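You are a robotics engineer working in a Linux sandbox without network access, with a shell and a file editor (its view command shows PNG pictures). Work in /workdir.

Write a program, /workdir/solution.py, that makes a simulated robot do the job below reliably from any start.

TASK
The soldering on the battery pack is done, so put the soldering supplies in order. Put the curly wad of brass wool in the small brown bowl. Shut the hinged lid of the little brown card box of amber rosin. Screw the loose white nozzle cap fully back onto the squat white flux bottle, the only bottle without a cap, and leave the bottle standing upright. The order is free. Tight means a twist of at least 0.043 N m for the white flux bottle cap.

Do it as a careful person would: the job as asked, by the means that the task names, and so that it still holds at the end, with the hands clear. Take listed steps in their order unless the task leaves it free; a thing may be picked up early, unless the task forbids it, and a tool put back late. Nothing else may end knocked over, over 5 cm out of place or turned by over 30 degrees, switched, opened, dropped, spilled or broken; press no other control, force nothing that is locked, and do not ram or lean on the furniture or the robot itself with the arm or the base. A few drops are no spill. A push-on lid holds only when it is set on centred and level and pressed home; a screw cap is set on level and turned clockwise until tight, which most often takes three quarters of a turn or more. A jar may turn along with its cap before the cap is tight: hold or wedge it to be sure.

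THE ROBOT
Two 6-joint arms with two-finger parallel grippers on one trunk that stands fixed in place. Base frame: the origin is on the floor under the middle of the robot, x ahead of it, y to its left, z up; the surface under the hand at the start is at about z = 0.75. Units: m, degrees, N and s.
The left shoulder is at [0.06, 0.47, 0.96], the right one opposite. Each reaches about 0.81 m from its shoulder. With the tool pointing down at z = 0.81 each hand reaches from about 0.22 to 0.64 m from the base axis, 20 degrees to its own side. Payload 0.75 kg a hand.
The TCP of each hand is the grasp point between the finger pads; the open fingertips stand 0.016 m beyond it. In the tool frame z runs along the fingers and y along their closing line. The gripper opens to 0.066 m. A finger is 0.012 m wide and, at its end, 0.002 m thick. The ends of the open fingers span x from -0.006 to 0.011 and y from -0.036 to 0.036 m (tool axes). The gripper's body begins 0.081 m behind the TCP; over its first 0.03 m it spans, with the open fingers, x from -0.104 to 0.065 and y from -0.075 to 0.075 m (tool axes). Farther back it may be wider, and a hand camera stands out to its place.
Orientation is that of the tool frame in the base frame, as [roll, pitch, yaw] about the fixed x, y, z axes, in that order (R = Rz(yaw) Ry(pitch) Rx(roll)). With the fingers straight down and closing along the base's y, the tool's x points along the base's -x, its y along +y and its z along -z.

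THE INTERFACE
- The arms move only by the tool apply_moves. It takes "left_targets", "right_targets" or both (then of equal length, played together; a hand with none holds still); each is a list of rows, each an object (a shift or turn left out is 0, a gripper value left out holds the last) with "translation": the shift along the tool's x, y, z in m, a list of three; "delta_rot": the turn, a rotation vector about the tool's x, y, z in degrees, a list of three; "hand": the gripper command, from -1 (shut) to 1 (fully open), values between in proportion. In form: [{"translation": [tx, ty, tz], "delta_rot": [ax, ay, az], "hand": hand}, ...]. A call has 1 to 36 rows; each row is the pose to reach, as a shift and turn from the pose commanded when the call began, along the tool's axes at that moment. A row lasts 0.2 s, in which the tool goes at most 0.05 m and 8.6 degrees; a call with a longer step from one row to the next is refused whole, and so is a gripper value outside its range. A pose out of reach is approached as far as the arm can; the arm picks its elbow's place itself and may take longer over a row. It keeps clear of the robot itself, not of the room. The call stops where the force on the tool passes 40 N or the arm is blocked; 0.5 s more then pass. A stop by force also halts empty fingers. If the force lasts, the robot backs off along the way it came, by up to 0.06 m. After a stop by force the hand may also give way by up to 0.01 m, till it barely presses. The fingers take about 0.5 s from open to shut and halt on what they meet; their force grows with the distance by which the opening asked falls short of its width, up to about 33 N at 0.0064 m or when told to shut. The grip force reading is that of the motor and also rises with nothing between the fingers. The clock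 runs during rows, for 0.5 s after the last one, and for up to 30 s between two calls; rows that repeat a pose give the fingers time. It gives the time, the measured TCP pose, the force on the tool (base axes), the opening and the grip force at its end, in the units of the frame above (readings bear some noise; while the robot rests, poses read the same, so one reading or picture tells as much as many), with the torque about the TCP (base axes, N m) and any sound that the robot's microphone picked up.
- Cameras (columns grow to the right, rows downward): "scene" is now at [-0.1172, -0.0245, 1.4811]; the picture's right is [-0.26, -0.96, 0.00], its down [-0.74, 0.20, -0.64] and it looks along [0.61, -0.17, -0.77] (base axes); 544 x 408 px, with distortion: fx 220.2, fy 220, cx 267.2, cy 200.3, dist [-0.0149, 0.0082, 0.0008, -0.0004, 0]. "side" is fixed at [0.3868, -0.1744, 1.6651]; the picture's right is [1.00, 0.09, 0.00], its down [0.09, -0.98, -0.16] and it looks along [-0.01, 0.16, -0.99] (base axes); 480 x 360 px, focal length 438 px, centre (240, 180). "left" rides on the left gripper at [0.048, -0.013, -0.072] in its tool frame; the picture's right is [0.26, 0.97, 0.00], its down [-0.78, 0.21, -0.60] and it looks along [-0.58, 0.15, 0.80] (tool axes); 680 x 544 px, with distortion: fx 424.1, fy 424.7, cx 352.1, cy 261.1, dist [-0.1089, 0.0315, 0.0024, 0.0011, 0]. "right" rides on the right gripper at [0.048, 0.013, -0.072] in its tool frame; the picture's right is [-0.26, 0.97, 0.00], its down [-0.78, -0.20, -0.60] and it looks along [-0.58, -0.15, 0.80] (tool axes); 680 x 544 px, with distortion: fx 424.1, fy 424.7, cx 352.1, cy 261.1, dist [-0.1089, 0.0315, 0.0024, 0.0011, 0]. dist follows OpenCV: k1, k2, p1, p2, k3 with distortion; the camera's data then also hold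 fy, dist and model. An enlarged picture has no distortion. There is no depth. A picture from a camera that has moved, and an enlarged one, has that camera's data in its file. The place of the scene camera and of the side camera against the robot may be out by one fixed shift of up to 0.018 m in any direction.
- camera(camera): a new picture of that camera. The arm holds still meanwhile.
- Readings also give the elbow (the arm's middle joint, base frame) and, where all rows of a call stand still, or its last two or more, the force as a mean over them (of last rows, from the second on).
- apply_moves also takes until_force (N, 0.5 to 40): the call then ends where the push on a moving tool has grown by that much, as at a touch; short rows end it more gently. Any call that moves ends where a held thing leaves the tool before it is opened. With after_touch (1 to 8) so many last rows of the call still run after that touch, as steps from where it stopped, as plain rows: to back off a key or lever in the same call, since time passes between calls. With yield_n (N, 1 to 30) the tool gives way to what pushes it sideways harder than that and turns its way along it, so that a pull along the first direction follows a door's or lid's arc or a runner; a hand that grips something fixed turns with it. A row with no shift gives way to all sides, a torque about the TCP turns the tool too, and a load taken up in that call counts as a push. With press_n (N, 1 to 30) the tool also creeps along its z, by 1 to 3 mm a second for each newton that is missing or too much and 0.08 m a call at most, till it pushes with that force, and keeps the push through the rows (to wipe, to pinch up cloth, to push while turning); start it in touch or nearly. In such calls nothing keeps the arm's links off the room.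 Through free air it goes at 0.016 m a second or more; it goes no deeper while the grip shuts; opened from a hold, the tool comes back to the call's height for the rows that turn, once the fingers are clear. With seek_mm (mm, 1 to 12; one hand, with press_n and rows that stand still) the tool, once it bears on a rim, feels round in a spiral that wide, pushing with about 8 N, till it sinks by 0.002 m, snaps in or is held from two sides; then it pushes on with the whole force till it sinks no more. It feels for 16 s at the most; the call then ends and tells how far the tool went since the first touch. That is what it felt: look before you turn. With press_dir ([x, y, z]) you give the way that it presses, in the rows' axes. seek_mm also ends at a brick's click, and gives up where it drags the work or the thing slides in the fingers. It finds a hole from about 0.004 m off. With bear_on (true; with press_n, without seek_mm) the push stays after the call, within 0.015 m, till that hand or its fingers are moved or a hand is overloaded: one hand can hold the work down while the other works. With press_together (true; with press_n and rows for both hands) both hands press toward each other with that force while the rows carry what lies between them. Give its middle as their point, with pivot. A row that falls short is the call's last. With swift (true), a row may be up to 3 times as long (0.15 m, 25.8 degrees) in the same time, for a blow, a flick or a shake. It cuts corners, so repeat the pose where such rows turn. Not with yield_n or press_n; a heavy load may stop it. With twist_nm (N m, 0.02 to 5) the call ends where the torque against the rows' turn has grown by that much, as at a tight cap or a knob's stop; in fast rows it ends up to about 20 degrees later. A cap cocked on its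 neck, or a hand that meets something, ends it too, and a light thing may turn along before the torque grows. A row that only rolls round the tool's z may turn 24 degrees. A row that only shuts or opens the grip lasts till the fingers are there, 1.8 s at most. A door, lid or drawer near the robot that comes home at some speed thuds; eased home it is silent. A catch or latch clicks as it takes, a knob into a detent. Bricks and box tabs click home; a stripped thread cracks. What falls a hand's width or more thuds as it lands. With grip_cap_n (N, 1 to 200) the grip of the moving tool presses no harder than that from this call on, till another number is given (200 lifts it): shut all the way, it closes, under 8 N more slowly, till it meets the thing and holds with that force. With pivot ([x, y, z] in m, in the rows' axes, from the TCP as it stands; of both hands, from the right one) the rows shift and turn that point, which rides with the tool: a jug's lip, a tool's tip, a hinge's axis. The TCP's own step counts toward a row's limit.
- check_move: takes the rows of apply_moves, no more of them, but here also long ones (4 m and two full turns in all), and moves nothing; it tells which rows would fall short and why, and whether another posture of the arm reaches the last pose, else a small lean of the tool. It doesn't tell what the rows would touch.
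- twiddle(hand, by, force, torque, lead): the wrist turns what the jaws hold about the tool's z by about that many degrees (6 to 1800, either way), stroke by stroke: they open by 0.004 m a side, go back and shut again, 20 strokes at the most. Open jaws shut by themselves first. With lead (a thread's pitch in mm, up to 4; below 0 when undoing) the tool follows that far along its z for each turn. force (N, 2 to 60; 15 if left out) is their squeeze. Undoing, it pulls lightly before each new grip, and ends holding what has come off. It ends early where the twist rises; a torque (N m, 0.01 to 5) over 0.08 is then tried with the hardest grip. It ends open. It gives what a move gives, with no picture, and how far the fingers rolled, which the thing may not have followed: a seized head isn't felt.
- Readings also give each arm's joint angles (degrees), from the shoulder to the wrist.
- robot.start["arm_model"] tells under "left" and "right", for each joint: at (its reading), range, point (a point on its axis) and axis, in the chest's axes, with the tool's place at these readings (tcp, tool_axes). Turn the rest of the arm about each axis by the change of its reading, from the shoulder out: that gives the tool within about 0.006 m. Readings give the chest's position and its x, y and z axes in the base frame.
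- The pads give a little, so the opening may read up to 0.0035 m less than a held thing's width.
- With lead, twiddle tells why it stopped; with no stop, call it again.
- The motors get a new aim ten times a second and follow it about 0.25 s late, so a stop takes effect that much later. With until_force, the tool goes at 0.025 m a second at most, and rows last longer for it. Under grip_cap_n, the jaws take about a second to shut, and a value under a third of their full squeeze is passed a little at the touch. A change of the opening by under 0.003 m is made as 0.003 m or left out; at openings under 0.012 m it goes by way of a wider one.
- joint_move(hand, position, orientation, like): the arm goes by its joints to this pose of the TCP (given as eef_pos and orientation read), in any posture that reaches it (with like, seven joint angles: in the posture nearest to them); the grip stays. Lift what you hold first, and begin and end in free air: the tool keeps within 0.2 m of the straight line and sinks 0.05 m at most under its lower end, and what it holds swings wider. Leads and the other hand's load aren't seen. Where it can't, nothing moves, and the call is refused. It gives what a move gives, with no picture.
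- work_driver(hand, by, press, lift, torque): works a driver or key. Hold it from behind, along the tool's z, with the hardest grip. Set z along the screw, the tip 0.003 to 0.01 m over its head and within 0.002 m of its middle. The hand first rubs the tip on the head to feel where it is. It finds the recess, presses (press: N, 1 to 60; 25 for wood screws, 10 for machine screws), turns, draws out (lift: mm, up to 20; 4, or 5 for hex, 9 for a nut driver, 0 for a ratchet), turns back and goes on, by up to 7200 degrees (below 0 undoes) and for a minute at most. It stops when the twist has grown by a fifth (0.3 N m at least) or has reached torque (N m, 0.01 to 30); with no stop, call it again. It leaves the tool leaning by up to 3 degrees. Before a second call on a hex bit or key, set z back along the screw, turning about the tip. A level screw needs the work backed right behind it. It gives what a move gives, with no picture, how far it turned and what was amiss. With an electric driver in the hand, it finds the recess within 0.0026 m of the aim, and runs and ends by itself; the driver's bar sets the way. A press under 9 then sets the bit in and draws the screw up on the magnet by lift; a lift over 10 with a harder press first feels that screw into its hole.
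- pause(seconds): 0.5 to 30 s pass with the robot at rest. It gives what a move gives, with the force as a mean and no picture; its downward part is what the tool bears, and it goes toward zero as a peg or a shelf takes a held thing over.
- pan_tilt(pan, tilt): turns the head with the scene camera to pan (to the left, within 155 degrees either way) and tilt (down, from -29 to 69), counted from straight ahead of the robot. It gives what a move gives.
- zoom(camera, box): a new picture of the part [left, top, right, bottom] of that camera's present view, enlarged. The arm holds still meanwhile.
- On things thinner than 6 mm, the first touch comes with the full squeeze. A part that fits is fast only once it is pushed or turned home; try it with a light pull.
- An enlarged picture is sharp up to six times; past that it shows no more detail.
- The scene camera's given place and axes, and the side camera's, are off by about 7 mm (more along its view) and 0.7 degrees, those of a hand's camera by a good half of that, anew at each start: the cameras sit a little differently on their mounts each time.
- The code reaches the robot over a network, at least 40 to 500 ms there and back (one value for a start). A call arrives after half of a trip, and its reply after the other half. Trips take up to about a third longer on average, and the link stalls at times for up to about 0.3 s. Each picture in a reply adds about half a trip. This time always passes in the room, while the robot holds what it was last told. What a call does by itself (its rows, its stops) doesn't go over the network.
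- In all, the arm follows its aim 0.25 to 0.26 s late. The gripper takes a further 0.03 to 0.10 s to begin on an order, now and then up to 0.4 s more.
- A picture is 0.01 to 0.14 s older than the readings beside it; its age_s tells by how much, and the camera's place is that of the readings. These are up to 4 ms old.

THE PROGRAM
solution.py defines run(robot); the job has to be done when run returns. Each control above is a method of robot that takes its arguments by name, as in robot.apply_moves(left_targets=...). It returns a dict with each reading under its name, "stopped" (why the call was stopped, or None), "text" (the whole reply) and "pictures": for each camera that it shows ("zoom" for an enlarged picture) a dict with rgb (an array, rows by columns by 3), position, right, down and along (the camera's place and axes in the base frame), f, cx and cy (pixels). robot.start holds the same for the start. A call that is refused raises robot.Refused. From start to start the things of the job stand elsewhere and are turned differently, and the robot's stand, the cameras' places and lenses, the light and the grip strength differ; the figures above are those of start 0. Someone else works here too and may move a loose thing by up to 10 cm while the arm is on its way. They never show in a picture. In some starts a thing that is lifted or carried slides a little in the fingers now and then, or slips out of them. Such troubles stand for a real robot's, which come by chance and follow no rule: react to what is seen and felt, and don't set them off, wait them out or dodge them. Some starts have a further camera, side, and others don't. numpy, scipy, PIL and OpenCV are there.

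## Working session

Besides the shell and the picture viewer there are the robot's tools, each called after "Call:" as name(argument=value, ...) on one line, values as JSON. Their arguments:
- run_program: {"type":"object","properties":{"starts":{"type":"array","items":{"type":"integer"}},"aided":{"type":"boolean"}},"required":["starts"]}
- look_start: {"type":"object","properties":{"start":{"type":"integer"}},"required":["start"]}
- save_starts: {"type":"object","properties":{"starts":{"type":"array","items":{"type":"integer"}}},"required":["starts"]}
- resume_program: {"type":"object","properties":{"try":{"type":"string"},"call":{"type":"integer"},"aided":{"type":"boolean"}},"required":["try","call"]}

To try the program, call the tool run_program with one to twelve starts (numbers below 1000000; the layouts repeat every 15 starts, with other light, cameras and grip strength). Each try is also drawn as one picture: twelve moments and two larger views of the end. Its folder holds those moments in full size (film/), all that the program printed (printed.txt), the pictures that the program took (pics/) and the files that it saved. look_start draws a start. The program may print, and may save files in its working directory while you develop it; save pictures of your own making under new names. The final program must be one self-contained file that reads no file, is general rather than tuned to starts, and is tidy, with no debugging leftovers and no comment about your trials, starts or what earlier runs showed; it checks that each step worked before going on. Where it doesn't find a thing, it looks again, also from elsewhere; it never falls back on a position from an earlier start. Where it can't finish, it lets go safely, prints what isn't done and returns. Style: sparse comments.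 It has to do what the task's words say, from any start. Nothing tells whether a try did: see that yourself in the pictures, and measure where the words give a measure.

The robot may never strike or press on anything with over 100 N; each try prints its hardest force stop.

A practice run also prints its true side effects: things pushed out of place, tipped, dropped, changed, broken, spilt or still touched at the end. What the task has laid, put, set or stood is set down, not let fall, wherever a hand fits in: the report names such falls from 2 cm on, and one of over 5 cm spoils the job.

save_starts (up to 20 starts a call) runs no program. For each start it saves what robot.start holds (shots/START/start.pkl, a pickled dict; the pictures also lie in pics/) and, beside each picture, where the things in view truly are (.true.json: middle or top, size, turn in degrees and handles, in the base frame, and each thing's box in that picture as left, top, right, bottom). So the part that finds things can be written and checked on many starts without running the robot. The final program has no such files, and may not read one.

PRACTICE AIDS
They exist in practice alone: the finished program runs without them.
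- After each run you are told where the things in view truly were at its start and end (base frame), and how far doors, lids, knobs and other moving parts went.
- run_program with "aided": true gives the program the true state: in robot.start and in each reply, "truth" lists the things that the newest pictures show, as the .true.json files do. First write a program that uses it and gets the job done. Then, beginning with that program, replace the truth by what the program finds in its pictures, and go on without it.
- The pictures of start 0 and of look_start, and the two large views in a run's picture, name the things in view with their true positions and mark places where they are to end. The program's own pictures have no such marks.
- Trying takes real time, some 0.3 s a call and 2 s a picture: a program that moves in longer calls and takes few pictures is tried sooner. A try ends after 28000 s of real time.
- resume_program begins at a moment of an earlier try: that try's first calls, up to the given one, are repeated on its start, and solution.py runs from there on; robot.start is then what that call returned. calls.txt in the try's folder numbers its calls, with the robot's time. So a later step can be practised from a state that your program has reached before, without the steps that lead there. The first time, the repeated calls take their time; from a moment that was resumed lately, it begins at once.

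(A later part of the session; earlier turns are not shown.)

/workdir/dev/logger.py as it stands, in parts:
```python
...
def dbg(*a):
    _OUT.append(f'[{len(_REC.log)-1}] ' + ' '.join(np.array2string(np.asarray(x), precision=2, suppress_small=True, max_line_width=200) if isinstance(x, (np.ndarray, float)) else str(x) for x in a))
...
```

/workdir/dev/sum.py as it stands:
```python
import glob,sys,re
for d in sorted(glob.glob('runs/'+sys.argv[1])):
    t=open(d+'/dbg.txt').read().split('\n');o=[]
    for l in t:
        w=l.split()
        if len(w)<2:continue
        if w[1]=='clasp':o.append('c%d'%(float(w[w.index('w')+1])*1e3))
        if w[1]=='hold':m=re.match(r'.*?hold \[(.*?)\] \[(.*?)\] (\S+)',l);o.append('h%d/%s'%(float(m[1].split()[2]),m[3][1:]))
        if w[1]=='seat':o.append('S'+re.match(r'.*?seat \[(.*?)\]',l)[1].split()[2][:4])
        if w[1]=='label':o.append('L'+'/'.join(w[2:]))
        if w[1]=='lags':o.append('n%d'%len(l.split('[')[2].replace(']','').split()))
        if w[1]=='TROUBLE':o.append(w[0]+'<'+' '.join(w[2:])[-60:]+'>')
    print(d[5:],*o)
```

Call:
run_program(starts=[135,136,137,138,139,140,141,142,143,144,145,146], aided=true)

```text
start 135: the program ran to its end; ended at 348 s after 200 calls; force stops 0; side effects: none; picture: runs/028_start135/film.png
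truly, at the start (base frame, m): brass wool wad middle [0.479, -0.039, 0.758], turned 97.0 degrees; brown scrap bowl middle [0.516, -0.245, 0.764], turned -114.0 degrees; rosin box lid middle [0.469, 0.07, 0.779], turned to 110.0 degrees (shut 0.0, open 140.0); white flux bottle middle [0.567, -0.031, 0.785], turned 132.0 degrees; white balance wire middle [0.272, 0.115, 0.797]; red balance wire middle [0.281, 0.131, 0.798]; yellow balance wire middle [0.278, 0.14, 0.795]; red power lead middle [0.225, 0.112, 0.79]; combination pliers middle [0.352, -0.251, 0.758], turned -90.0 degrees; iron switch middle [0.304, -0.115, 0.773], turned to -12.0 degrees (shut -12.0, open 12.0); pliers handle middle [0.324, -0.273, 0.758], turned to 0.0 degrees (shut 0.0, open 32.0); bare battery pack middle [0.297, 0.124, 0.773], turned -106.0 degrees; soldering iron middle [0.328, -0.067, 0.76], turned -118.0 degrees; grey power lead middle [0.359, 0.191, 0.779]; work lamp head middle [0.512, 0.243, 0.919], turned to -0.0 degrees (shut -35.0, open 35.0); solder wire middle [0.413, 0.192, 0.78]
truly, at the end (base frame, m): brass wool wad middle [0.52, -0.247, 0.77], turned 87.0 degrees; brown scrap bowl middle [0.518, -0.244, 0.764], turned -114.0 degrees; rosin box lid middle [0.447, 0.069, 0.765], turned to -0.0 degrees (shut 0.0, open 140.0); white flux bottle middle [0.435, -0.126, 0.785], turned -94.0 degrees; white flux bottle cap middle [0.435, -0.126, 0.827], turned 106.0 degrees; combination pliers middle [0.352, -0.251, 0.758], turned -90.0 degrees; pliers handle middle [0.324, -0.273, 0.758], turned to 0.0 degrees (shut 0.0, open 32.0); iron switch middle [0.304, -0.115, 0.773], turned to -12.0 degrees (shut -12.0, open 12.0); soldering iron middle [0.328, -0.067, 0.76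], turned -118.0 degrees; work lamp head middle [0.512, 0.243, 0.919], turned to -0.0 degrees (shut -35.0, open 35.0); yellow balance wire middle [0.278, 0.14, 0.795]; red balance wire middle [0.281, 0.131, 0.798]; white balance wire middle [0.272, 0.115, 0.797]; grey power lead middle [0.359, 0.191, 0.779]; tweezers leg middle [0.287, 0.237, 0.754], turned to -0.0 degrees (shut 0.0, open 5.0); steel tweezers middle [0.287, 0.251, 0.754], turned -69.0 degrees
truly, parts that move: rosin box lid turns from 0 (shut) to 140 (open) degrees: 110 at the start, -0 to 110 on the way, -0 at the end; iron switch turns from -12 (shut) to 12 (open) degrees: -12 at the start, -12 to -12 on the way, -12 at the end; pliers handle turns from 0 (shut) to 32 (open) degrees: 0 at the start, 0 to 0 on the way, 0 at the end; work lamp head turns from -35 (shut) to 35 (open) degrees: -0 at the start, -0 to -0 on the way, -0 at the end; tweezers leg turns from 0 (shut) to 5 (open) degrees: -0 at the start, -0 to -0 on the way, -0 at the end; glue gun trigger turns from 0 (shut) to 20 (open) degrees: -0 at the start, -0 to -0 on the way, -0 at the end

start 136: the program ran to its end; ended at 347 s after 199 calls; force stops 0; side effects: none; picture: runs/028_start136/film.png
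truly, at the start (base frame, m): brass wool wad middle [0.482, -0.034, 0.758], turned 9.0 degrees; brown scrap bowl middle [0.54, -0.311, 0.764], turned 156.0 degrees; rosin box lid middle [0.469, 0.07, 0.779], turned to 110.0 degrees (shut 0.0, open 140.0); white flux bottle middle [0.555, -0.043, 0.785], turned 172.0 degrees; red balance wire middle [0.281, 0.131, 0.798]; white balance wire middle [0.272, 0.115, 0.797]; yellow balance wire middle [0.278, 0.14, 0.795]; work lamp head middle [0.512, 0.243, 0.919], turned to -0.0 degrees (shut -35.0, open 35.0); bare battery pack middle [0.297, 0.124, 0.773], turned -106.0 degrees; grey power lead middle [0.359, 0.191, 0.779]; red power lead middle [0.225, 0.112, 0.79]; solder wire middle [0.413, 0.192, 0.78]; solder spool middle [0.425, 0.19, 0.763], turned -90.0 degrees; pink wire offcut middle [0.371, 0.2, 0.751]; rosin box middle [0.45, 0.07, 0.757], turned -90.0 degrees; combination pliers middle [0.352, -0.251, 0.758], turned -90.0 degrees
truly, at the end (base frame, m): brass wool wad middle [0.536, -0.306, 0.769], turned -11.0 degrees; brown scrap bowl middle [0.54, -0.307, 0.764], turned 157.0 degrees; rosin box lid middle [0.446, 0.069, 0.765], turned to -0.0 degrees (shut 0.0, open 140.0); white flux bottle middle [0.439, -0.14, 0.785], turned 18.0 degrees; white flux bottle cap middle [0.439, -0.14, 0.827], turned -142.0 degrees; combination pliers middle [0.352, -0.251, 0.758], turned -90.0 degrees; pliers handle middle [0.324, -0.273, 0.758], turned to 0.0 degrees (shut 0.0, open 32.0); iron switch middle [0.304, -0.115, 0.773], turned to -12.0 degrees (shut -12.0, open 12.0); soldering iron middle [0.328, -0.067, 0.76], turned -118.0 degrees; work lamp head middle [0.512, 0.243, 0.919], turned to -0.0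 degrees (shut -35.0, open 35.0); yellow balance wire middle [0.278, 0.14, 0.795]; red balance wire middle [0.281, 0.131, 0.798]; white balance wire middle [0.272, 0.115, 0.797]; grey power lead middle [0.359, 0.191, 0.779]; tweezers leg middle [0.287, 0.237, 0.754], turned to -0.0 degrees (shut 0.0, open 5.0); steel tweezers middle [0.287, 0.251, 0.754], turned -69.0 degrees
truly, parts that move: rosin box lid turns from 0 (shut) to 140 (open) degrees: 110 at the start, -0 to 110 on the way, -0 at the end; work lamp head turns from -35 (shut) to 35 (open) degrees: -0 at the start, -0 to -0 on the way, -0 at the end; pliers handle turns from 0 (shut) to 32 (open) degrees: 0 at the start, 0 to 0 on the way, 0 at the end; iron switch turns from -12 (shut) to 12 (open) degrees: -12 at the start, -12 to -12 on the way, -12 at the end; tweezers leg turns from 0 (shut) to 5 (open) degrees: -0 at the start, -0 to -0 on the way, -0 at the end; glue gun trigger turns from 0 (shut) to 20 (open) degrees: -0 at the start, -0 to -0 on the way, -0 at the end

start 137: the program ran to its end; ended at 262 s after 196 calls; force stops 0; side effects: none; picture: runs/028_start137/film.png
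truly, at the start (base frame, m): brass wool wad middle [0.434, -0.117, 0.758], turned -90.0 degrees; brown scrap bowl middle [0.527, -0.325, 0.764], turned 69.0 degrees; rosin box lid middle [0.469, 0.02, 0.779], turned to 110.0 degrees (shut 0.0, open 140.0); white flux bottle middle [0.516, -0.092, 0.785], turned 15.0 degrees; red balance wire middle [0.281, 0.081, 0.798]; yellow balance wire middle [0.278, 0.09, 0.795]; white balance wire middle [0.272, 0.065, 0.797]; grey power lead middle [0.359, 0.141, 0.779]; bare battery pack middle [0.297, 0.074, 0.773], turned -106.0 degrees; work lamp head middle [0.512, 0.194, 0.919], turned to -0.0 degrees (shut -35.0, open 35.0); solder wire middle [0.413, 0.142, 0.78]; red power lead middle [0.225, 0.062, 0.79]; solder spool middle [0.425, 0.14, 0.763], turned -90.0 degrees; pink wire offcut middle [0.371, 0.15, 0.751]; steel tweezers middle [0.287, 0.201, 0.754], turned -69.0 degrees; tweezers leg middle [0.287, 0.187, 0.754], turned to -0.0 degrees (shut 0.0, open 5.0)
truly, at the end (base frame, m): brass wool wad middle [0.531, -0.323, 0.772], turned -117.0 degrees; brown scrap bowl middle [0.529, -0.325, 0.764], turned 69.0 degrees; rosin box lid middle [0.447, 0.019, 0.765], turned to -0.0 degrees (shut 0.0, open 140.0); white flux bottle middle [0.433, -0.12, 0.785], turned -129.0 degrees; white flux bottle cap middle [0.433, -0.12, 0.827], turned -156.0 degrees; iron switch middle [0.304, -0.165, 0.773], turned to -12.0 degrees (shut -12.0, open 12.0); soldering iron middle [0.328, -0.117, 0.76], turned -118.0 degrees; combination pliers middle [0.352, -0.301, 0.758], turned -90.0 degrees; pliers handle middle [0.325, -0.323, 0.758], turned to 0.0 degrees (shut 0.0, open 32.0); work lamp head middle [0.512,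 0.194, 0.919], turned to -0.0 degrees (shut -35.0, open 35.0); direct socket middle [0.414, 0.382, 0.805], turned -88.0 degrees; test bulb middle [0.47, 0.454, 0.876], turned -88.0 degrees; grey spare knob middle [0.366, 0.39, 0.785], turned to -0.0 degrees (shut -135.0, open 135.0); rosin box middle [0.449, 0.019, 0.757], turned -90.0 degrees; yellow balance wire middle [0.278, 0.09, 0.795]; red balance wire middle [0.281, 0.081, 0.798]
truly, parts that move: rosin box lid turns from 0 (shut) to 140 (open) degrees: 110 at the start, -0 to 110 on the way, -0 at the end; work lamp head turns from -35 (shut) to 35 (open) degrees: -0 at the start, -0 to -0 on the way, -0 at the end; tweezers leg turns from 0 (shut) to 5 (open) degrees: -0 at the start, -0 to -0 on the way, -0 at the end; pliers handle turns from 0 (shut) to 32 (open) degrees: 0 at the start, 0 to 0 on the way, 0 at the end; iron switch turns from -12 (shut) to 12 (open) degrees: -12 at the start, -12 to -12 on the way, -12 at the end; grey spare knob turns from -135 (shut) to 135 (open) degrees: -0 at the start, -0 to -0 on the way, -0 at the end; black spare knob turns from -135 (shut) to 135 (open) degrees: -0 at the start, -0 to -0 on the way, -0 at the end; glue gun trigger turns from 0 (shut) to 20 (open) degrees: -0 at the start, -0 to -0 on the way, -0 at the end

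start 138: the program ran to its end; ended at 272 s after 205 calls; force stops 0; side effects: none; picture: runs/028_start138/film.png
truly, at the start (base frame, m): brass wool wad middle [0.469, -0.04, 0.758], turned -77.0 degrees; brown scrap bowl middle [0.565, -0.246, 0.764], turned -45.0 degrees; rosin box lid middle [0.469, 0.07, 0.779], turned to 110.0 degrees (shut 0.0, open 140.0); white flux bottle middle [0.557, -0.043, 0.785], turned 173.0 degrees; red balance wire middle [0.281, 0.131, 0.798]; white balance wire middle [0.272, 0.115, 0.797]; yellow balance wire middle [0.278, 0.14, 0.795]; work lamp head middle [0.512, 0.243, 0.919], turned to -0.0 degrees (shut -35.0, open 35.0); bare battery pack middle [0.297, 0.124, 0.773], turned -106.0 degrees; grey power lead middle [0.359, 0.191, 0.779]; solder wire middle [0.413, 0.192, 0.78]; solder spool middle [0.425, 0.19, 0.763], turned -90.0 degrees; pink wire offcut middle [0.371, 0.2, 0.751]; rosin box middle [0.45, 0.07, 0.757], turned -90.0 degrees; tweezers leg middle [0.287, 0.237, 0.754], turned to -0.0 degrees (shut 0.0, open 5.0); steel tweezers middle [0.287, 0.251, 0.754], turned -69.0 degrees
truly, at the end (base frame, m): brass wool wad middle [0.568, -0.24, 0.769], turned -121.0 degrees; brown scrap bowl middle [0.566, -0.245, 0.764], turned -47.0 degrees; rosin box lid middle [0.447, 0.07, 0.765], turned to -0.0 degrees (shut 0.0, open 140.0); white flux bottle middle [0.434, -0.121, 0.785], turned -12.0 degrees; white flux bottle cap middle [0.434, -0.121, 0.827], turned 174.0 degrees; combination pliers middle [0.352, -0.251, 0.758], turned -90.0 degrees; pliers handle middle [0.324, -0.273, 0.758], turned to 0.0 degrees (shut 0.0, open 32.0); iron switch middle [0.304, -0.115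, 0.773], turned to -12.0 degrees (shut -12.0, open 12.0); soldering iron middle [0.328, -0.067, 0.76], turned -118.0 degrees; work lamp head middle [0.512, 0.243, 0.919], turned to -0.0 degrees (shut -35.0, open 35.0); red balance wire middle [0.281, 0.131, 0.798]; yellow balance wire middle [0.278, 0.14, 0.795]; white balance wire middle [0.272, 0.115, 0.797]; grey power lead middle [0.359, 0.191, 0.779]; tweezers leg middle [0.287, 0.237, 0.754], turned to -0.0 degrees (shut 0.0, open 5.0); steel tweezers middle [0.287, 0.251, 0.754], turned -69.0 degrees
truly, parts that move: rosin box lid turns from 0 (shut) to 140 (open) degrees: 110 at the start, -0 to 110 on the way, -0 at the end; work lamp head turns from -35 (shut) to 35 (open) degrees: -0 at the start, -0 to -0 on the way, -0 at the end; tweezers leg turns from 0 (shut) to 5 (open) degrees: -0 at the start, -0 to -0 on the way, -0 at the end; iron switch turns from -12 (shut) to 12 (open) degrees: -12 at the start, -12 to -12 on the way, -12 at the end; pliers handle turns from 0 (shut) to 32 (open) degrees: 0 at the start, 0 to 0 on the way, 0 at the end; glue gun trigger turns from 0 (shut) to 20 (open) degrees: -0 at the start, -0 to -0 on the way, -0 at the end

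start 139: the program ran to its end; ended at 314 s after 190 calls; force stops 0; side effects: none; picture: runs/028_start139/film.png
truly, at the start (base frame, m): brass wool wad middle [0.443, -0.08, 0.758], turned -76.0 degrees; brown scrap bowl middle [0.564, -0.208, 0.764], turned -129.0 degrees; rosin box lid middle [0.469, 0.07, 0.779], turned to 110.0 degrees (shut 0.0, open 140.0); white flux bottle middle [0.543, -0.048, 0.785], turned 158.0 degrees; red balance wire middle [0.281, 0.131, 0.798]; white balance wire middle [0.272, 0.115, 0.797]; yellow balance wire middle [0.278, 0.14, 0.795]; red power lead middle [0.225, 0.112, 0.79]; iron switch middle [0.304, -0.115, 0.773], turned to -12.0 degrees (shut -12.0, open 12.0); bare battery pack middle [0.297, 0.124, 0.773], turned -106.0 degrees; combination pliers middle [0.352, -0.251, 0.758], turned -90.0 degrees; soldering iron middle [0.328, -0.067, 0.76], turned -118.0 degrees; pliers handle middle [0.324, -0.273, 0.758], turned to 0.0 degrees (shut 0.0, open 32.0); work lamp head middle [0.512, 0.243, 0.919], turned to -0.0 degrees (shut -35.0, open 35.0); grey power lead middle [0.359, 0.191, 0.779]; solder wire middle [0.413, 0.192, 0.78]
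truly, at the end (base frame, m): brass wool wad middle [0.57, -0.201, 0.772], turned -51.0 degrees; brown scrap bowl middle [0.567, -0.202, 0.764], turned -132.0 degrees; rosin box lid middle [0.447, 0.069, 0.765], turned to -0.0 degrees (shut 0.0, open 140.0); white flux bottle middle [0.442, -0.13, 0.785], turned 67.0 degrees; white flux bottle cap middle [0.442, -0.13, 0.827], turned -149.0 degrees; combination pliers middle [0.352, -0.251, 0.758], turned -90.0 degrees; pliers handle middle [0.324, -0.273, 0.758], turned to 0.0 degrees (shut 0.0, open 32.0); iron switch middle [0.304, -0.115, 0.773], turned to -12.0 degrees (shut -12.0, open 12.0); soldering iron middle [0.328, -0.067, 0.76], turned -118.0 degrees; work lamp head middle [0.512, 0.243, 0.919], turned to -0.0 degrees (shut -35.0, open 35.0); yellow balance wire middle [0.278, 0.14, 0.795]; red balance wire middle [0.281, 0.131, 0.798]; white balance wire middle [0.272, 0.115, 0.797]; grey power lead middle [0.359, 0.191, 0.779]; tweezers leg middle [0.287, 0.237, 0.754], turned to -0.0 degrees (shut 0.0, open 5.0); steel tweezers middle [0.287, 0.251, 0.754], turned -69.0 degrees
truly, parts that move: rosin box lid turns from 0 (shut) to 140 (open) degrees: 110 at the start, -0 to 110 on the way, -0 at the end; iron switch turns from -12 (shut) to 12 (open) degrees: -12 at the start, -12 to -12 on the way, -12 at the end; pliers handle turns from 0 (shut) to 32 (open) degrees: 0 at the start, 0 to 0 on the way, 0 at the end; work lamp head turns from -35 (shut) to 35 (open) degrees: -0 at the start, -0 to -0 on the way, -0 at the end; tweezers leg turns from 0 (shut) to 5 (open) degrees: -0 at the start, -0 to -0 on the way, -0 at the end; glue gun trigger turns from 0 (shut) to 20 (open) degrees: -0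 at the start, -0 to -0 on the way, -0 at the end

start 140: the program ran to its end; ended at 264 s after 192 calls; force stops 0; side effects: none; picture: runs/028_start140/film.png
truly, at the start (base frame, m): brass wool wad middle [0.445, -0.048, 0.758], turned -156.0 degrees; brown scrap bowl middle [0.568, -0.283, 0.764], turned -91.0 degrees; rosin box lid middle [0.469, 0.07, 0.779], turned to 110.0 degrees (shut 0.0, open 140.0); white flux bottle middle [0.527, -0.054, 0.785], turned 88.0 degrees; iron switch middle [0.304, -0.115, 0.773], turned to -12.0 degrees (shut -12.0, open 12.0); soldering iron middle [0.328, -0.067, 0.76], turned -118.0 degrees; combination pliers middle [0.352, -0.251, 0.758], turned -90.0 degrees; red balance wire middle [0.281, 0.131, 0.798]; white balance wire middle [0.272, 0.115, 0.797]; pliers handle middle [0.325, -0.273, 0.758], turned to 0.0 degrees (shut 0.0, open 32.0); yellow balance wire middle [0.278, 0.14, 0.795]; red power lead middle [0.225, 0.112, 0.79]; bare battery pack middle [0.297, 0.124, 0.773], turned -106.0 degrees; work lamp head middle [0.512, 0.244, 0.919], turned to -0.0 degrees (shut -35.0, open 35.0); grey power lead middle [0.359, 0.191, 0.779]; white flux bottle cap middle [0.54, -0.115, 0.768], turned -90.0 degrees
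truly, at the end (base frame, m): brass wool wad middle [0.573, -0.285, 0.77], turned 151.0 degrees; brown scrap bowl middle [0.568, -0.283, 0.764], turned -91.0 degrees; rosin box lid middle [0.447, 0.07, 0.765], turned to -0.0 degrees (shut 0.0, open 140.0); white flux bottle middle [0.438, -0.13, 0.785], turned -58.0 degrees; white flux bottle cap middle [0.438, -0.13, 0.827], turned -148.0 degrees; combination pliers middle [0.352, -0.251, 0.758], turned -90.0 degrees; pliers handle middle [0.325, -0.273, 0.758], turned to 0.0 degrees (shut 0.0, open 32.0); iron switch middle [0.304, -0.115, 0.773], turned to -12.0 degrees (shut -12.0, open 12.0); soldering iron middle [0.328, -0.067, 0.76], turned -118.0 degrees; work lamp head middle [0.512, 0.244, 0.919], turned to -0.0 degrees (shut -35.0, open 35.0); yellow balance wire middle [0.278, 0.14, 0.795]; red balance wire middle [0.281, 0.131, 0.798]; white balance wire middle [0.272, 0.115, 0.797]; grey power lead middle [0.359, 0.191, 0.779]; tweezers leg middle [0.287, 0.237, 0.754], turned to -0.0 degrees (shut 0.0, open 5.0); steel tweezers middle [0.287, 0.251, 0.754], turned -69.0 degrees
truly, parts that move: rosin box lid turns from 0 (shut) to 140 (open) degrees: 110 at the start, -0 to 110 on the way, -0 at the end; iron switch turns from -12 (shut) to 12 (open) degrees: -12 at the start, -12 to -12 on the way, -12 at the end; pliers handle turns from 0 (shut) to 32 (open) degrees: 0 at the start, 0 to 0 on the way, 0 at the end; work lamp head turns from -35 (shut) to 35 (open) degrees: -0 at the start, -0 to -0 on the way, -0 at the end; tweezers leg turns from 0 (shut) to 5 (open) degrees: -0 at the start, -0 to -0 on the way, -0 at the end; glue gun trigger turns from 0 (shut) to 20 (open) degrees: -0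 at the start, -0 to -0 on the way, -0 at the end

start 141: the program ran to its end; ended at 305 s after 190 calls; force stops 0; side effects: none; picture: runs/028_start141/film.png
truly, at the start (base frame, m): brass wool wad middle [0.518, -0.029, 0.758], turned -110.0 degrees; brown scrap bowl middle [0.563, -0.26, 0.764], turned 160.0 degrees; rosin box lid middle [0.519, 0.07, 0.779], turned to 110.0 degrees (shut 0.0, open 140.0); white flux bottle middle [0.603, -0.054, 0.785], turned 94.0 degrees; red balance wire middle [0.331, 0.131, 0.798]; white balance wire middle [0.322, 0.115, 0.797]; yellow balance wire middle [0.328, 0.14, 0.795]; red power lead middle [0.275, 0.112, 0.79]; iron switch middle [0.354, -0.115, 0.773], turned to -12.0 degrees (shut -12.0, open 12.0); bare battery pack middle [0.347, 0.124, 0.773], turned -106.0 degrees; soldering iron middle [0.378, -0.067, 0.76], turned -118.0 degrees; grey power lead middle [0.409, 0.191, 0.779]; work lamp head middle [0.562, 0.244, 0.919], turned to -0.0 degrees (shut -35.0, open 35.0); combination pliers middle [0.402, -0.251, 0.758], turned -90.0 degrees; solder wire middle [0.463, 0.192, 0.78]; pliers handle middle [0.375, -0.273, 0.758], turned to 0.0 degrees (shut 0.0, open 32.0)
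truly, at the end (base frame, m): brass wool wad middle [0.569, -0.255, 0.77], turned -141.0 degrees; brown scrap bowl middle [0.565, -0.26, 0.764], turned 159.0 degrees; rosin box lid middle [0.497, 0.07, 0.765], turned to -0.0 degrees (shut 0.0, open 140.0); white flux bottle middle [0.469, -0.15, 0.785], turned -28.0 degrees; white flux bottle cap middle [0.469, -0.15, 0.827], turned -43.0 degrees; combination pliers middle [0.402, -0.251, 0.758], turned -90.0 degrees; iron switch middle [0.354, -0.115, 0.773], turned to -12.0 degrees (shut -12.0, open 12.0); pliers handle middle [0.375, -0.273, 0.758], turned to 0.0 degrees (shut 0.0, open 32.0); soldering iron middle [0.378, -0.067, 0.76], turned -118.0 degrees; yellow balance wire middle [0.328, 0.14, 0.795]; red balance wire middle [0.331, 0.131, 0.798]; white balance wire middle [0.322, 0.115, 0.797]; red power lead middle [0.275, 0.112, 0.79]; work lamp head middle [0.562, 0.244, 0.919], turned to -0.0 degrees (shut -35.0, open 35.0); iron cord middle [0.382, -0.344, 0.683]; tweezers leg middle [0.337, 0.237, 0.754], turned to -0.0 degrees (shut 0.0, open 5.0)
truly, parts that move: rosin box lid turns from 0 (shut) to 140 (open) degrees: 110 at the start, -0 to 110 on the way, -0 at the end; iron switch turns from -12 (shut) to 12 (open) degrees: -12 at the start, -12 to -12 on the way, -12 at the end; work lamp head turns from -35 (shut) to 35 (open) degrees: -0 at the start, -0 to -0 on the way, -0 at the end; pliers handle turns from 0 (shut) to 32 (open) degrees: 0 at the start, 0 to 0 on the way, 0 at the end; tweezers leg turns from 0 (shut) to 5 (open) degrees: -0 at the start, -0 to -0 on the way, -0 at the end; glue gun trigger turns from 0 (shut) to 20 (open) degrees: -0 at the start, -0 to -0 on the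 way, -0 at the end

start 142: the program ran to its end; ended at 283 s after 196 calls; force stops 0; side effects: none; picture: runs/028_start142/film.png
truly, at the start (base frame, m): brass wool wad middle [0.444, -0.084, 0.758], turned -108.0 degrees; brown scrap bowl middle [0.504, -0.295, 0.764], turned 176.0 degrees; rosin box lid middle [0.469, 0.07, 0.779], turned to 110.0 degrees (shut 0.0, open 140.0); white flux bottle middle [0.542, -0.06, 0.785], turned -68.0 degrees; work lamp head middle [0.512, 0.243, 0.919], turned to -0.0 degrees (shut -35.0, open 35.0); red balance wire middle [0.281, 0.131, 0.798]; yellow balance wire middle [0.278, 0.14, 0.795]; white balance wire middle [0.272, 0.115, 0.797]; grey power lead middle [0.359, 0.191, 0.779]; iron switch middle [0.304, -0.115, 0.773], turned to -12.0 degrees (shut -12.0, open 12.0); red power lead middle [0.225, 0.112, 0.79]; bare battery pack middle [0.297, 0.124, 0.773], turned -106.0 degrees; solder wire middle [0.413, 0.192, 0.78]; soldering iron middle [0.328, -0.067, 0.76], turned -118.0 degrees; combination pliers middle [0.352, -0.251, 0.758], turned -90.0 degrees; solder spool middle [0.425, 0.19, 0.763], turned -90.0 degrees
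truly, at the end (base frame, m): brass wool wad middle [0.511, -0.294, 0.772], turned -131.0 degrees; brown scrap bowl middle [0.508, -0.296, 0.764], turned 178.0 degrees; rosin box lid middle [0.447, 0.07, 0.765], turned to -0.0 degrees (shut 0.0, open 140.0); white flux bottle middle [0.437, -0.127, 0.785], turned 83.0 degrees; white flux bottle cap middle [0.437, -0.127, 0.827], turned 143.0 degrees; combination pliers middle [0.352, -0.251, 0.758], turned -90.0 degrees; pliers handle middle [0.324, -0.273, 0.758], turned to 0.0 degrees (shut 0.0, open 32.0); iron switch middle [0.304, -0.115, 0.773], turned to -12.0 degrees (shut -12.0, open 12.0); soldering iron middle [0.328, -0.067, 0.76], turned -118.0 degrees; work lamp head middle [0.512, 0.243, 0.919], turned to -0.0 degrees (shut -35.0, open 35.0); yellow balance wire middle [0.278, 0.14, 0.795]; red balance wire middle [0.281, 0.131, 0.798]; white balance wire middle [0.272, 0.115, 0.797]; grey power lead middle [0.359, 0.191, 0.779]; tweezers leg middle [0.287, 0.237, 0.754], turned to -0.0 degrees (shut 0.0, open 5.0); steel tweezers middle [0.287, 0.251, 0.754], turned -69.0 degrees
truly, parts that move: rosin box lid turns from 0 (shut) to 140 (open) degrees: 110 at the start, -0 to 110 on the way, -0 at the end; work lamp head turns from -35 (shut) to 35 (open) degrees: -0 at the start, -0 to -0 on the way, -0 at the end; iron switch turns from -12 (shut) to 12 (open) degrees: -12 at the start, -12 to -12 on the way, -12 at the end; pliers handle turns from 0 (shut) to 32 (open) degrees: 0 at the start, 0 to 0 on the way, 0 at the end; tweezers leg turns from 0 (shut) to 5 (open) degrees: -0 at the start, -0 to -0 on the way, -0 at the end; glue gun trigger turns from 0 (shut) to 20 (open) degrees: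 -0 at the start, -0 to -0 on the way, -0 at the end

start 143: the program ran to its end; ended at 274 s after 209 calls; force stops 0; side effects: none; picture: runs/028_start143/film.png
truly, at the start (base frame, m): brass wool wad middle [0.477, -0.113, 0.758], turned 171.0 degrees; brown scrap bowl middle [0.537, -0.269, 0.764], turned -55.0 degrees; rosin box lid middle [0.469, 0.07, 0.779], turned to 110.0 degrees (shut 0.0, open 140.0); white flux bottle middle [0.524, -0.025, 0.785], turned 163.0 degrees; red balance wire middle [0.281, 0.131, 0.798]; yellow balance wire middle [0.278, 0.14, 0.795]; white balance wire middle [0.272, 0.115, 0.797]; grey power lead middle [0.359, 0.191, 0.779]; bare battery pack middle [0.297, 0.124, 0.773], turned -106.0 degrees; work lamp head middle [0.512, 0.244, 0.919], turned to -0.0 degrees (shut -35.0, open 35.0); solder wire middle [0.413, 0.192, 0.78]; pink wire offcut middle [0.371, 0.2, 0.751]; solder spool middle [0.425, 0.19, 0.763], turned -90.0 degrees; tweezers leg middle [0.287, 0.237, 0.754], turned to -0.0 degrees (shut 0.0, open 5.0); steel tweezers middle [0.287, 0.251, 0.754], turned -69.0 degrees; rosin box middle [0.45, 0.07, 0.757], turned -90.0 degrees
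truly, at the end (base frame, m): brass wool wad middle [0.541, -0.268, 0.77], turned 142.0 degrees; brown scrap bowl middle [0.54, -0.267, 0.764], turned -55.0 degrees; rosin box lid middle [0.447, 0.068, 0.765], turned to -0.0 degrees (shut 0.0, open 140.0); white flux bottle middle [0.425, -0.109, 0.785], turned 20.0 degrees; white flux bottle cap middle [0.425, -0.109, 0.827], turned -160.0 degrees; combination pliers middle [0.352, -0.251, 0.758], turned -90.0 degrees; pliers handle middle [0.325, -0.273, 0.758], turned to 0.0 degrees (shut 0.0, open 32.0); iron switch middle [0.304, -0.115, 0.773], turned to -12.0 degrees (shut -12.0, open 12.0); soldering iron middle [0.328, -0.067, 0.76], turned -118.0 degrees; work lamp head middle [0.512, 0.244, 0.919], turned to -0.0 degrees (shut -35.0, open 35.0); red balance wire middle [0.281, 0.131, 0.798]; yellow balance wire middle [0.278, 0.14, 0.795]; white balance wire middle [0.272, 0.115, 0.797]; grey power lead middle [0.359, 0.191, 0.779]; tweezers leg middle [0.287, 0.237, 0.754], turned to -0.0 degrees (shut 0.0, open 5.0); steel tweezers middle [0.287, 0.251, 0.754], turned -69.0 degrees
truly, parts that move: rosin box lid turns from 0 (shut) to 140 (open) degrees: 110 at the start, -0 to 110 on the way, -0 at the end; work lamp head turns from -35 (shut) to 35 (open) degrees: -0 at the start, -0 to -0 on the way, -0 at the end; tweezers leg turns from 0 (shut) to 5 (open) degrees: -0 at the start, -0 to -0 on the way, -0 at the end; iron switch turns from -12 (shut) to 12 (open) degrees: -12 at the start, -12 to -12 on the way, -12 at the end; pliers handle turns from 0 (shut) to 32 (open) degrees: 0 at the start, 0 to 0 on the way, 0 at the end; glue gun trigger turns from 0 (shut) to 20 (open) degrees: -0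 at the start, -0 to -0 on the way, -0 at the end

start 144: the program ran to its end; ended at 257 s after 190 calls; force stops 0; side effects: none; picture: runs/028_start144/film.png
truly, at the start (base frame, m): brass wool wad middle [0.493, -0.053, 0.758], turned -61.0 degrees; brown scrap bowl middle [0.613, -0.234, 0.764], turned -13.0 degrees; rosin box lid middle [0.519, 0.07, 0.779], turned to 110.0 degrees (shut 0.0, open 140.0); white flux bottle middle [0.576, -0.028, 0.785], turned -95.0 degrees; combination pliers middle [0.402, -0.251, 0.758], turned -90.0 degrees; pliers handle middle [0.374, -0.273, 0.758], turned to 0.0 degrees (shut 0.0, open 32.0); iron switch middle [0.354, -0.115, 0.773], turned to -12.0 degrees (shut -12.0, open 12.0); white balance wire middle [0.322, 0.115, 0.797]; red balance wire middle [0.331, 0.131, 0.798]; red power lead middle [0.275, 0.112, 0.79]; yellow balance wire middle [0.328, 0.14, 0.795]; soldering iron middle [0.378, -0.067, 0.76], turned -118.0 degrees; white flux bottle cap middle [0.59, -0.115, 0.768], turned -90.0 degrees; red half case middle [0.4, -0.478, 0.76], turned -87.0 degrees; bare battery pack middle [0.347, 0.124, 0.773], turned -106.0 degrees; iron cord middle [0.381, -0.344, 0.683]
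truly, at the end (base frame, m): brass wool wad middle [0.619, -0.229, 0.772], turned -82.0 degrees; brown scrap bowl middle [0.617, -0.231, 0.764], turned -13.0 degrees; rosin box lid middle [0.497, 0.069, 0.765], turned to -0.0 degrees (shut 0.0, open 140.0); white flux bottle middle [0.453, -0.138, 0.785], turned 95.0 degrees; white flux bottle cap middle [0.453, -0.138, 0.827], turned -108.0 degrees; combination pliers middle [0.402, -0.251, 0.758], turned -90.0 degrees; iron switch middle [0.354, -0.115, 0.773], turned to -12.0 degrees (shut -12.0, open 12.0); pliers handle middle [0.374, -0.273, 0.758], turned to 0.0 degrees (shut 0.0, open 32.0); soldering iron middle [0.378, -0.067, 0.76], turned -118.0 degrees; yellow balance wire middle [0.328, 0.14, 0.795]; red balance wire middle [0.331, 0.131, 0.798]; white balance wire middle [0.322, 0.115, 0.797]; red power lead middle [0.275, 0.112, 0.79]; work lamp head middle [0.562, 0.243, 0.919], turned to -0.0 degrees (shut -35.0, open 35.0); iron cord middle [0.381, -0.344, 0.683]; tweezers leg middle [0.337, 0.237, 0.754], turned to -0.0 degrees (shut 0.0, open 5.0)
truly, parts that move: rosin box lid turns from 0 (shut) to 140 (open) degrees: 110 at the start, -0 to 110 on the way, -0 at the end; pliers handle turns from 0 (shut) to 32 (open) degrees: 0 at the start, 0 to 0 on the way, 0 at the end; iron switch turns from -12 (shut) to 12 (open) degrees: -12 at the start, -12 to -12 on the way, -12 at the end; work lamp head turns from -35 (shut) to 35 (open) degrees: -0 at the start, -0 to -0 on the way, -0 at the end; tweezers leg turns from 0 (shut) to 5 (open) degrees: -0 at the start, -0 to -0 on the way, -0 at the end; glue gun trigger turns from 0 (shut) to 20 (open) degrees: -0 at the start, -0 to -0 on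 the way, -0 at the end

start 145: the program ran to its end; ended at 393 s after 211 calls; force stops 0; side effects: none; picture: runs/028_start145/film.png
truly, at the start (base frame, m): brass wool wad middle [0.476, 0.005, 0.758], turned 93.0 degrees; brown scrap bowl middle [0.51, -0.202, 0.764], turned -75.0 degrees; rosin box lid middle [0.469, 0.12, 0.779], turned to 110.0 degrees (shut 0.0, open 140.0); white flux bottle middle [0.567, 0.015, 0.785], turned -143.0 degrees; iron switch middle [0.304, -0.065, 0.773], turned to -12.0 degrees (shut -12.0, open 12.0); soldering iron middle [0.328, -0.017, 0.76], turned -118.0 degrees; combination pliers middle [0.352, -0.201, 0.758], turned -90.0 degrees; work lamp head middle [0.512, 0.294, 0.919], turned to -0.0 degrees (shut -35.0, open 35.0); red balance wire middle [0.281, 0.181, 0.798]; pliers handle middle [0.325, -0.223, 0.758], turned to 0.0 degrees (shut 0.0, open 32.0); white balance wire middle [0.272, 0.165, 0.797]; yellow balance wire middle [0.278, 0.19, 0.795]; red power lead middle [0.225, 0.162, 0.79]; bare battery pack middle [0.297, 0.174, 0.773], turned -106.0 degrees; grey power lead middle [0.359, 0.241, 0.779]; solder wire middle [0.413, 0.242, 0.78]
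truly, at the end (base frame, m): brass wool wad middle [0.513, -0.202, 0.772], turned 75.0 degrees; brown scrap bowl middle [0.514, -0.201, 0.764], turned -76.0 degrees; rosin box lid middle [0.447, 0.12, 0.765], turned to -0.0 degrees (shut 0.0, open 140.0); white flux bottle middle [0.424, -0.103, 0.785], turned 121.0 degrees; white flux bottle cap middle [0.424, -0.103, 0.827], turned -55.0 degrees; combination pliers middle [0.352, -0.201, 0.758], turned -90.0 degrees; pliers handle middle [0.325, -0.223, 0.758], turned to 0.0 degrees (shut 0.0, open 32.0); iron switch middle [0.304, -0.065, 0.773], turned to -12.0 degrees (shut -12.0, open 12.0); soldering iron middle [0.328, -0.017, 0.76], turned -118.0 degrees; work lamp head middle [0.512, 0.294, 0.919], turned to -0.0 degrees (shut -35.0, open 35.0); red balance wire middle [0.281, 0.181, 0.798]; yellow balance wire middle [0.278, 0.19, 0.795]; white balance wire middle [0.272, 0.165, 0.797]; red power lead middle [0.225, 0.162, 0.79]; grey power lead middle [0.359, 0.241, 0.779]; red half case middle [0.35, -0.428, 0.76], turned -87.0 degrees
truly, parts that move: rosin box lid turns from 0 (shut) to 140 (open) degrees: 110 at the start, -0 to 110 on the way, -0 at the end; iron switch turns from -12 (shut) to 12 (open) degrees: -12 at the start, -12 to -12 on the way, -12 at the end; work lamp head turns from -35 (shut) to 35 (open) degrees: -0 at the start, -0 to -0 on the way, -0 at the end; pliers handle turns from 0 (shut) to 32 (open) degrees: 0 at the start, 0 to 0 on the way, 0 at the end; tweezers leg turns from 0 (shut) to 5 (open) degrees: -0 at the start, -0 to -0 on the way, -0 at the end; glue gun trigger turns from 0 (shut) to 20 (open) degrees: -0 at the start, -0 to -0 on the way, -0 at the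 end

start 146: the program ran to its end; ended at 346 s after 227 calls; force stops 0; side effects: none; picture: runs/028_start146/film.png
truly, at the start (base frame, m): brass wool wad middle [0.502, -0.107, 0.758], turned -178.0 degrees; brown scrap bowl middle [0.549, -0.317, 0.764], turned -85.0 degrees; rosin box lid middle [0.519, 0.07, 0.779], turned to 110.0 degrees (shut 0.0, open 140.0); white flux bottle middle [0.574, -0.044, 0.785], turned -87.0 degrees; white balance wire middle [0.322, 0.115, 0.797]; red balance wire middle [0.331, 0.131, 0.798]; yellow balance wire middle [0.328, 0.14, 0.795]; red power lead middle [0.275, 0.112, 0.79]; bare battery pack middle [0.347, 0.124, 0.773], turned -106.0 degrees; combination pliers middle [0.402, -0.251, 0.758], turned -90.0 degrees; pliers handle middle [0.374, -0.273, 0.758], turned to 0.0 degrees (shut 0.0, open 32.0); grey power lead middle [0.409, 0.191, 0.779]; solder wire middle [0.463, 0.192, 0.78]; work lamp head middle [0.562, 0.243, 0.919], turned to -0.0 degrees (shut -35.0, open 35.0); iron switch middle [0.354, -0.115, 0.773], turned to -12.0 degrees (shut -12.0, open 12.0); rosin box middle [0.5, 0.07, 0.757], turned -90.0 degrees
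truly, at the end (base frame, m): brass wool wad middle [0.559, -0.31, 0.772], turned 157.0 degrees; brown scrap bowl middle [0.549, -0.317, 0.764], turned -85.0 degrees; rosin box lid middle [0.497, 0.069, 0.765], turned to -0.0 degrees (shut 0.0, open 140.0); white flux bottle middle [0.437, -0.151, 0.785], turned -108.0 degrees; white flux bottle cap middle [0.437, -0.151, 0.827], turned 10.0 degrees; combination pliers middle [0.402, -0.251, 0.758], turned -90.0 degrees; iron switch middle [0.354, -0.115, 0.773], turned to -12.0 degrees (shut -12.0, open 12.0); pliers handle middle [0.374, -0.273, 0.758], turned to 0.0 degrees (shut 0.0, open 32.0); soldering iron middle [0.378, -0.067, 0.76], turned -118.0 degrees; yellow balance wire middle [0.328, 0.14, 0.795]; red balance wire middle [0.331, 0.131, 0.798]; white balance wire middle [0.322, 0.115, 0.797]; work lamp head middle [0.562, 0.243, 0.919], turned to -0.0 degrees (shut -35.0, open 35.0); red power lead middle [0.275, 0.112, 0.79]; iron cord middle [0.381, -0.344, 0.683]; tweezers leg middle [0.337, 0.237, 0.754], turned to -0.0 degrees (shut 0.0, open 5.0)
truly, parts that move: rosin box lid turns from 0 (shut) to 140 (open) degrees: 110 at the start, -0 to 110 on the way, -0 at the end; pliers handle turns from 0 (shut) to 32 (open) degrees: 0 at the start, 0 to 0 on the way, 0 at the end; work lamp head turns from -35 (shut) to 35 (open) degrees: -0 at the start, -0 to -0 on the way, -0 at the end; iron switch turns from -12 (shut) to 12 (open) degrees: -12 at the start, -12 to -12 on the way, -12 at the end; tweezers leg turns from 0 (shut) to 5 (open) degrees: -0 at the start, -0 to -0 on the way, -0 at the end; glue gun trigger turns from 0 (shut) to 20 (open) degrees: -0 at the start, -0 to -0 on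 the way, -0 at the end
```

```bash
cd /workdir; python3 dev/sum.py '028*'; grep -h -E " lags |END" runs/028_*/dbg.txt | cut -c1-260
```

```text
028_start135 c22 L0.95/2.57 c48 h53/.92 c20 h17/. c20 h15/.9 S63.1 c20 n32
028_start136 c21 L0.84/2.82 c47 h41/.78 c20 h16/.95 c20 h18/.99 S63.7 c20 n26
028_start137 c22 L1./2.44 c47 h46/.94 c20 h19/.95 c20 h20/.95 S63.8 c20 n27
028_start138 c20 L0.97/2.5 c47 h43/.91 c20 h18/.99 c20 h19/.97 S64.0 c20 n27
028_start139 c23 L0.97/2.37 c48 h42/.89 c20 h18/.99 c20 h19/.92 S64.3 c20 n24
028_start140 c22 L0.88/2.67 c47 h44/.85 c20 h18/. c20 h20/.94 S64.2 c20 n26
028_start141 c22 L0.91/2.45 c47 h42/.88 c20 h22/.9 c20 h22/.97 S63.1 c20 n24
028_start142 c22 L0.88/2.67 c47 h44/.94 c20 h19/.98 c20 h18/.99 S63.6 c20 n30
028_start143 c22 L0.89/2.67 c48 h55/.98 c20 h19/.98 c20 h18/.99 S69.7 h18/. S63.3 c20 n27
028_start144 c21 L1./1.99 c47 h43/.83 c20 h18/.99 c20 h20/.98 S64.0 c20 n25
028_start145 c22 L0.93/2.35 c47 h38/.76 c20 h20/.97 c20 h15/.97 S63.7 c20 n23
028_start146 c22 L0.83/2.5 c47 h41/.79 c20 h21/.98 c20 h21/.97 S69.6 h21/.88 S60.4 c20 c20 n38
[191] lags [0.47 0.89 0.86 0.3  0.23 0.52 0.56 0.47 0.36 0.28 0.24 0.43 0.21 0.18 0.3  0.24 0.34 0.71 0.59 0.58 0.96 0.74 0.97 0.83 0.67 0.91 0.91 0.82 1.3  1.17 0.75 1.13]
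[198] END 60. [[0.435, -0.126, 0.827], 106.0, 0] [[0.435, -0.126, 0.785], -94.0, 0]
[191] lags [0.01 0.37 0.37 0.27 0.44 0.49 0.59 0.59 0.48 0.68 0.4  0.36 0.43 0.37 0.06 0.66 0.26 0.46 0.72 0.76 0.79 0.85 0.67 0.77 0.85 0.96]
[197] END 60. [[0.439, -0.14, 0.827], -142.0, 0] [[0.439, -0.14, 0.785], 18.0, 0]
[188] lags [0.36 0.29 0.5  0.55 0.51 0.57 0.52 0.47 0.49 0.66 0.57 0.5  0.31 0.53 0.51 0.19 0.65 0.49 0.58 0.44 0.55 0.89 0.98 0.79 1.02 0.81 1.07]
[194] END 60. [[0.433, -0.12, 0.827], -156.0, 0] [[0.433, -0.12, 0.785], -129.0, 0]
[197] lags [ 0.25  0.3   0.5   0.7   0.58  0.48  0.29  0.32  0.2   0.16  0.24  0.11  0.19  0.29  0.48  0.49 -0.08  0.42  0.66  0.28  0.51  0.54  0.77  0.58  1.06  1.04  1.24]
[203] END 60. [[0.434, -0.121, 0.827], 174.0, 0] [[0.434, -0.121, 0.785], -12.0, 0]
[182] lags [0.26 0.31 0.34 0.26 0.42 0.24 0.19 0.47 0.28 0.4  0.53 0.18 0.55 0.43 0.37 0.4  0.42 0.26 0.73 0.86 0.69 1.01 0.64 1.1 ]
[188] END 59. [[0.442, -0.13, 0.827], -149.0, 0] [[0.442, -0.13, 0.785], 67.0, 0]
[184] lags [0.7  0.69 0.63 0.33 0.43 0.74 0.34 0.42 0.45 0.44 0.58 0.47 0.52 0.39 0.59 0.5  0.31 0.31 0.41 0.92 0.83 0.98 1.13 0.95 0.87 1.04]
[190] END 60. [[0.438, -0.13, 0.827], -148.0, 0] [[0.438, -0.13, 0.785], -58.0, 0]
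[182] lags [0.15 0.47 0.55 0.49 0.3  0.41 0.36 0.64 0.64 0.55 0.23 0.28 0.39 0.29 0.41 0.15 0.67 0.5  0.33 0.28 0.64 0.91 1.01 1.1 ]
[188] END 60. [[0.469, -0.15, 0.827], -43.0, 0] [[0.469, -0.15, 0.785], -28.0, 0]
[188] lags [0.47 0.55 0.66 0.69 0.32 0.42 0.73 0.3  0.86 0.79 0.41 0.27 0.62 0.5  0.07 0.17 0.26 0.16 0.77 0.84 1.03 0.8  0.65 0.97 0.58 0.93 0.85 1.35 1.16 1.42]
[194] END 59. [[0.437, -0.127, 0.827], 143.0, 0] [[0.437, -0.127, 0.785], 83.0, 0]
[201] lags [0.51 0.22 0.44 0.35 0.33 0.64 0.27 0.38 0.33 0.32 0.4  0.3  0.22 0.26 0.36 0.18 0.41 0.4  0.65 0.41 0.93 0.7  0.58 1.05 0.66 0.89 0.95]
[207] END 59. [[0.425, -0.109, 0.827], -160.0, 0] [[0.425, -0.109, 0.785], 20.0, 0]
[182] lags [0.3  0.43 0.66 0.36 0.4  0.45 0.68 0.22 0.72 0.65 0.68 0.89 0.53 0.29 0.26 0.21 0.24 0.4  0.28 0.5  0.59 0.86 0.98 1.02 1.15]
[188] END 59. [[0.453, -0.138, 0.827], -108.0, 0] [[0.453, -0.138, 0.785], 95.0, 0]
[203] lags [0.73 0.56 0.61 0.58 0.46 0.7  0.19 0.42 0.66 0.7  0.34 0.73 0.46 0.51 0.5  0.77 0.54 0.87 0.81 1.   0.72 1.08 1.01]
[209] END 59. [[0.424, -0.103, 0.827], -55.0, 0] [[0.424, -0.103, 0.785], 121.0, 0]
[219] lags [0.49 0.43 0.29 0.31 0.4  0.54 0.43 0.35 0.46 0.47 0.51 0.48 0.43 0.62 0.2  0.31 0.29 0.47 0.36 0.15 0.24 0.51 0.41 0.6  0.52 1.06 0.83 0.86 0.81 0.78 0.94 0.76 0.49 1.06 0.77 0.76 0.99 0.88]
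[225] END 59. [[0.437, -0.151, 0.827], 10.0, 0] [[0.437, -0.151, 0.785], -108.0, 0]
```

```bash
cd /workdir && python3 - <<'E'
import glob,re,numpy as np
for d in sorted(glob.glob('runs/028*')):
    rows=[]
    for l in open(d+'/dbg.txt'):
        m=re.match(r'\[(\d+)\] (-?\d+) \[.*?\] ld \[(.*?)\] Fz (\S+) Mz (\S+) \[\[(.*?)\], (\S+), (\S+)\] \[\[.*?\], (\S+), (\S+)\](.*)',l)
        if m: rows.append((int(m[2]),float(m[3].split()[2]),float(m[4]),float(m[5]),m[11].strip()))
    a=np.array([r[:4] for r in rows])
    print(d[5:],len(a),'Mz free %.3f tight %.3f | lag %.2f %.2f | Fz %.1f %.1f'%(a[:16,3].mean(),a[-4:,3].mean(),a[:16,1].mean(),a[-4:,1].mean(),a[:8,2].mean(),a[-4:,2].mean()),{r[4] for r in rows})
E
```

```text
028_start135 32 Mz free 0.025 tight 0.223 | lag 0.41 1.09 | Fz 16.2 25.3 {''}
028_start136 26 Mz free 0.031 tight 0.103 | lag 0.41 0.81 | Fz 13.3 19.2 {''}
028_start137 27 Mz free 0.044 tight 0.185 | lag 0.47 0.92 | Fz 14.4 20.2 {''}
028_start138 27 Mz free 0.048 tight 0.208 | lag 0.35 0.98 | Fz 12.9 20.6 {''}
028_start139 24 Mz free 0.061 tight 0.203 | lag 0.35 0.86 | Fz 12.8 15.7 {''}
028_start140 26 Mz free 0.025 tight 0.140 | lag 0.51 1.00 | Fz 12.4 18.8 {''}
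028_start141 24 Mz free 0.062 tight 0.193 | lag 0.39 0.92 | Fz 12.5 15.1 {''}
028_start142 30 Mz free 0.022 tight 0.203 | lag 0.49 1.20 | Fz 13.1 23.0 {''}
028_start143 27 Mz free 0.004 tight 0.128 | lag 0.34 0.89 | Fz 12.6 20.6 {''}
028_start144 25 Mz free 0.054 tight 0.150 | lag 0.48 1.00 | Fz 14.0 18.1 {''}
028_start145 23 Mz free 0.063 tight 0.215 | lag 0.56 0.95 | Fz 13.8 16.8 {''}
028_start146 38 Mz free 0.069 tight 0.280 | lag 0.42 0.85 | Fz 7.0 22.1 {''}
```

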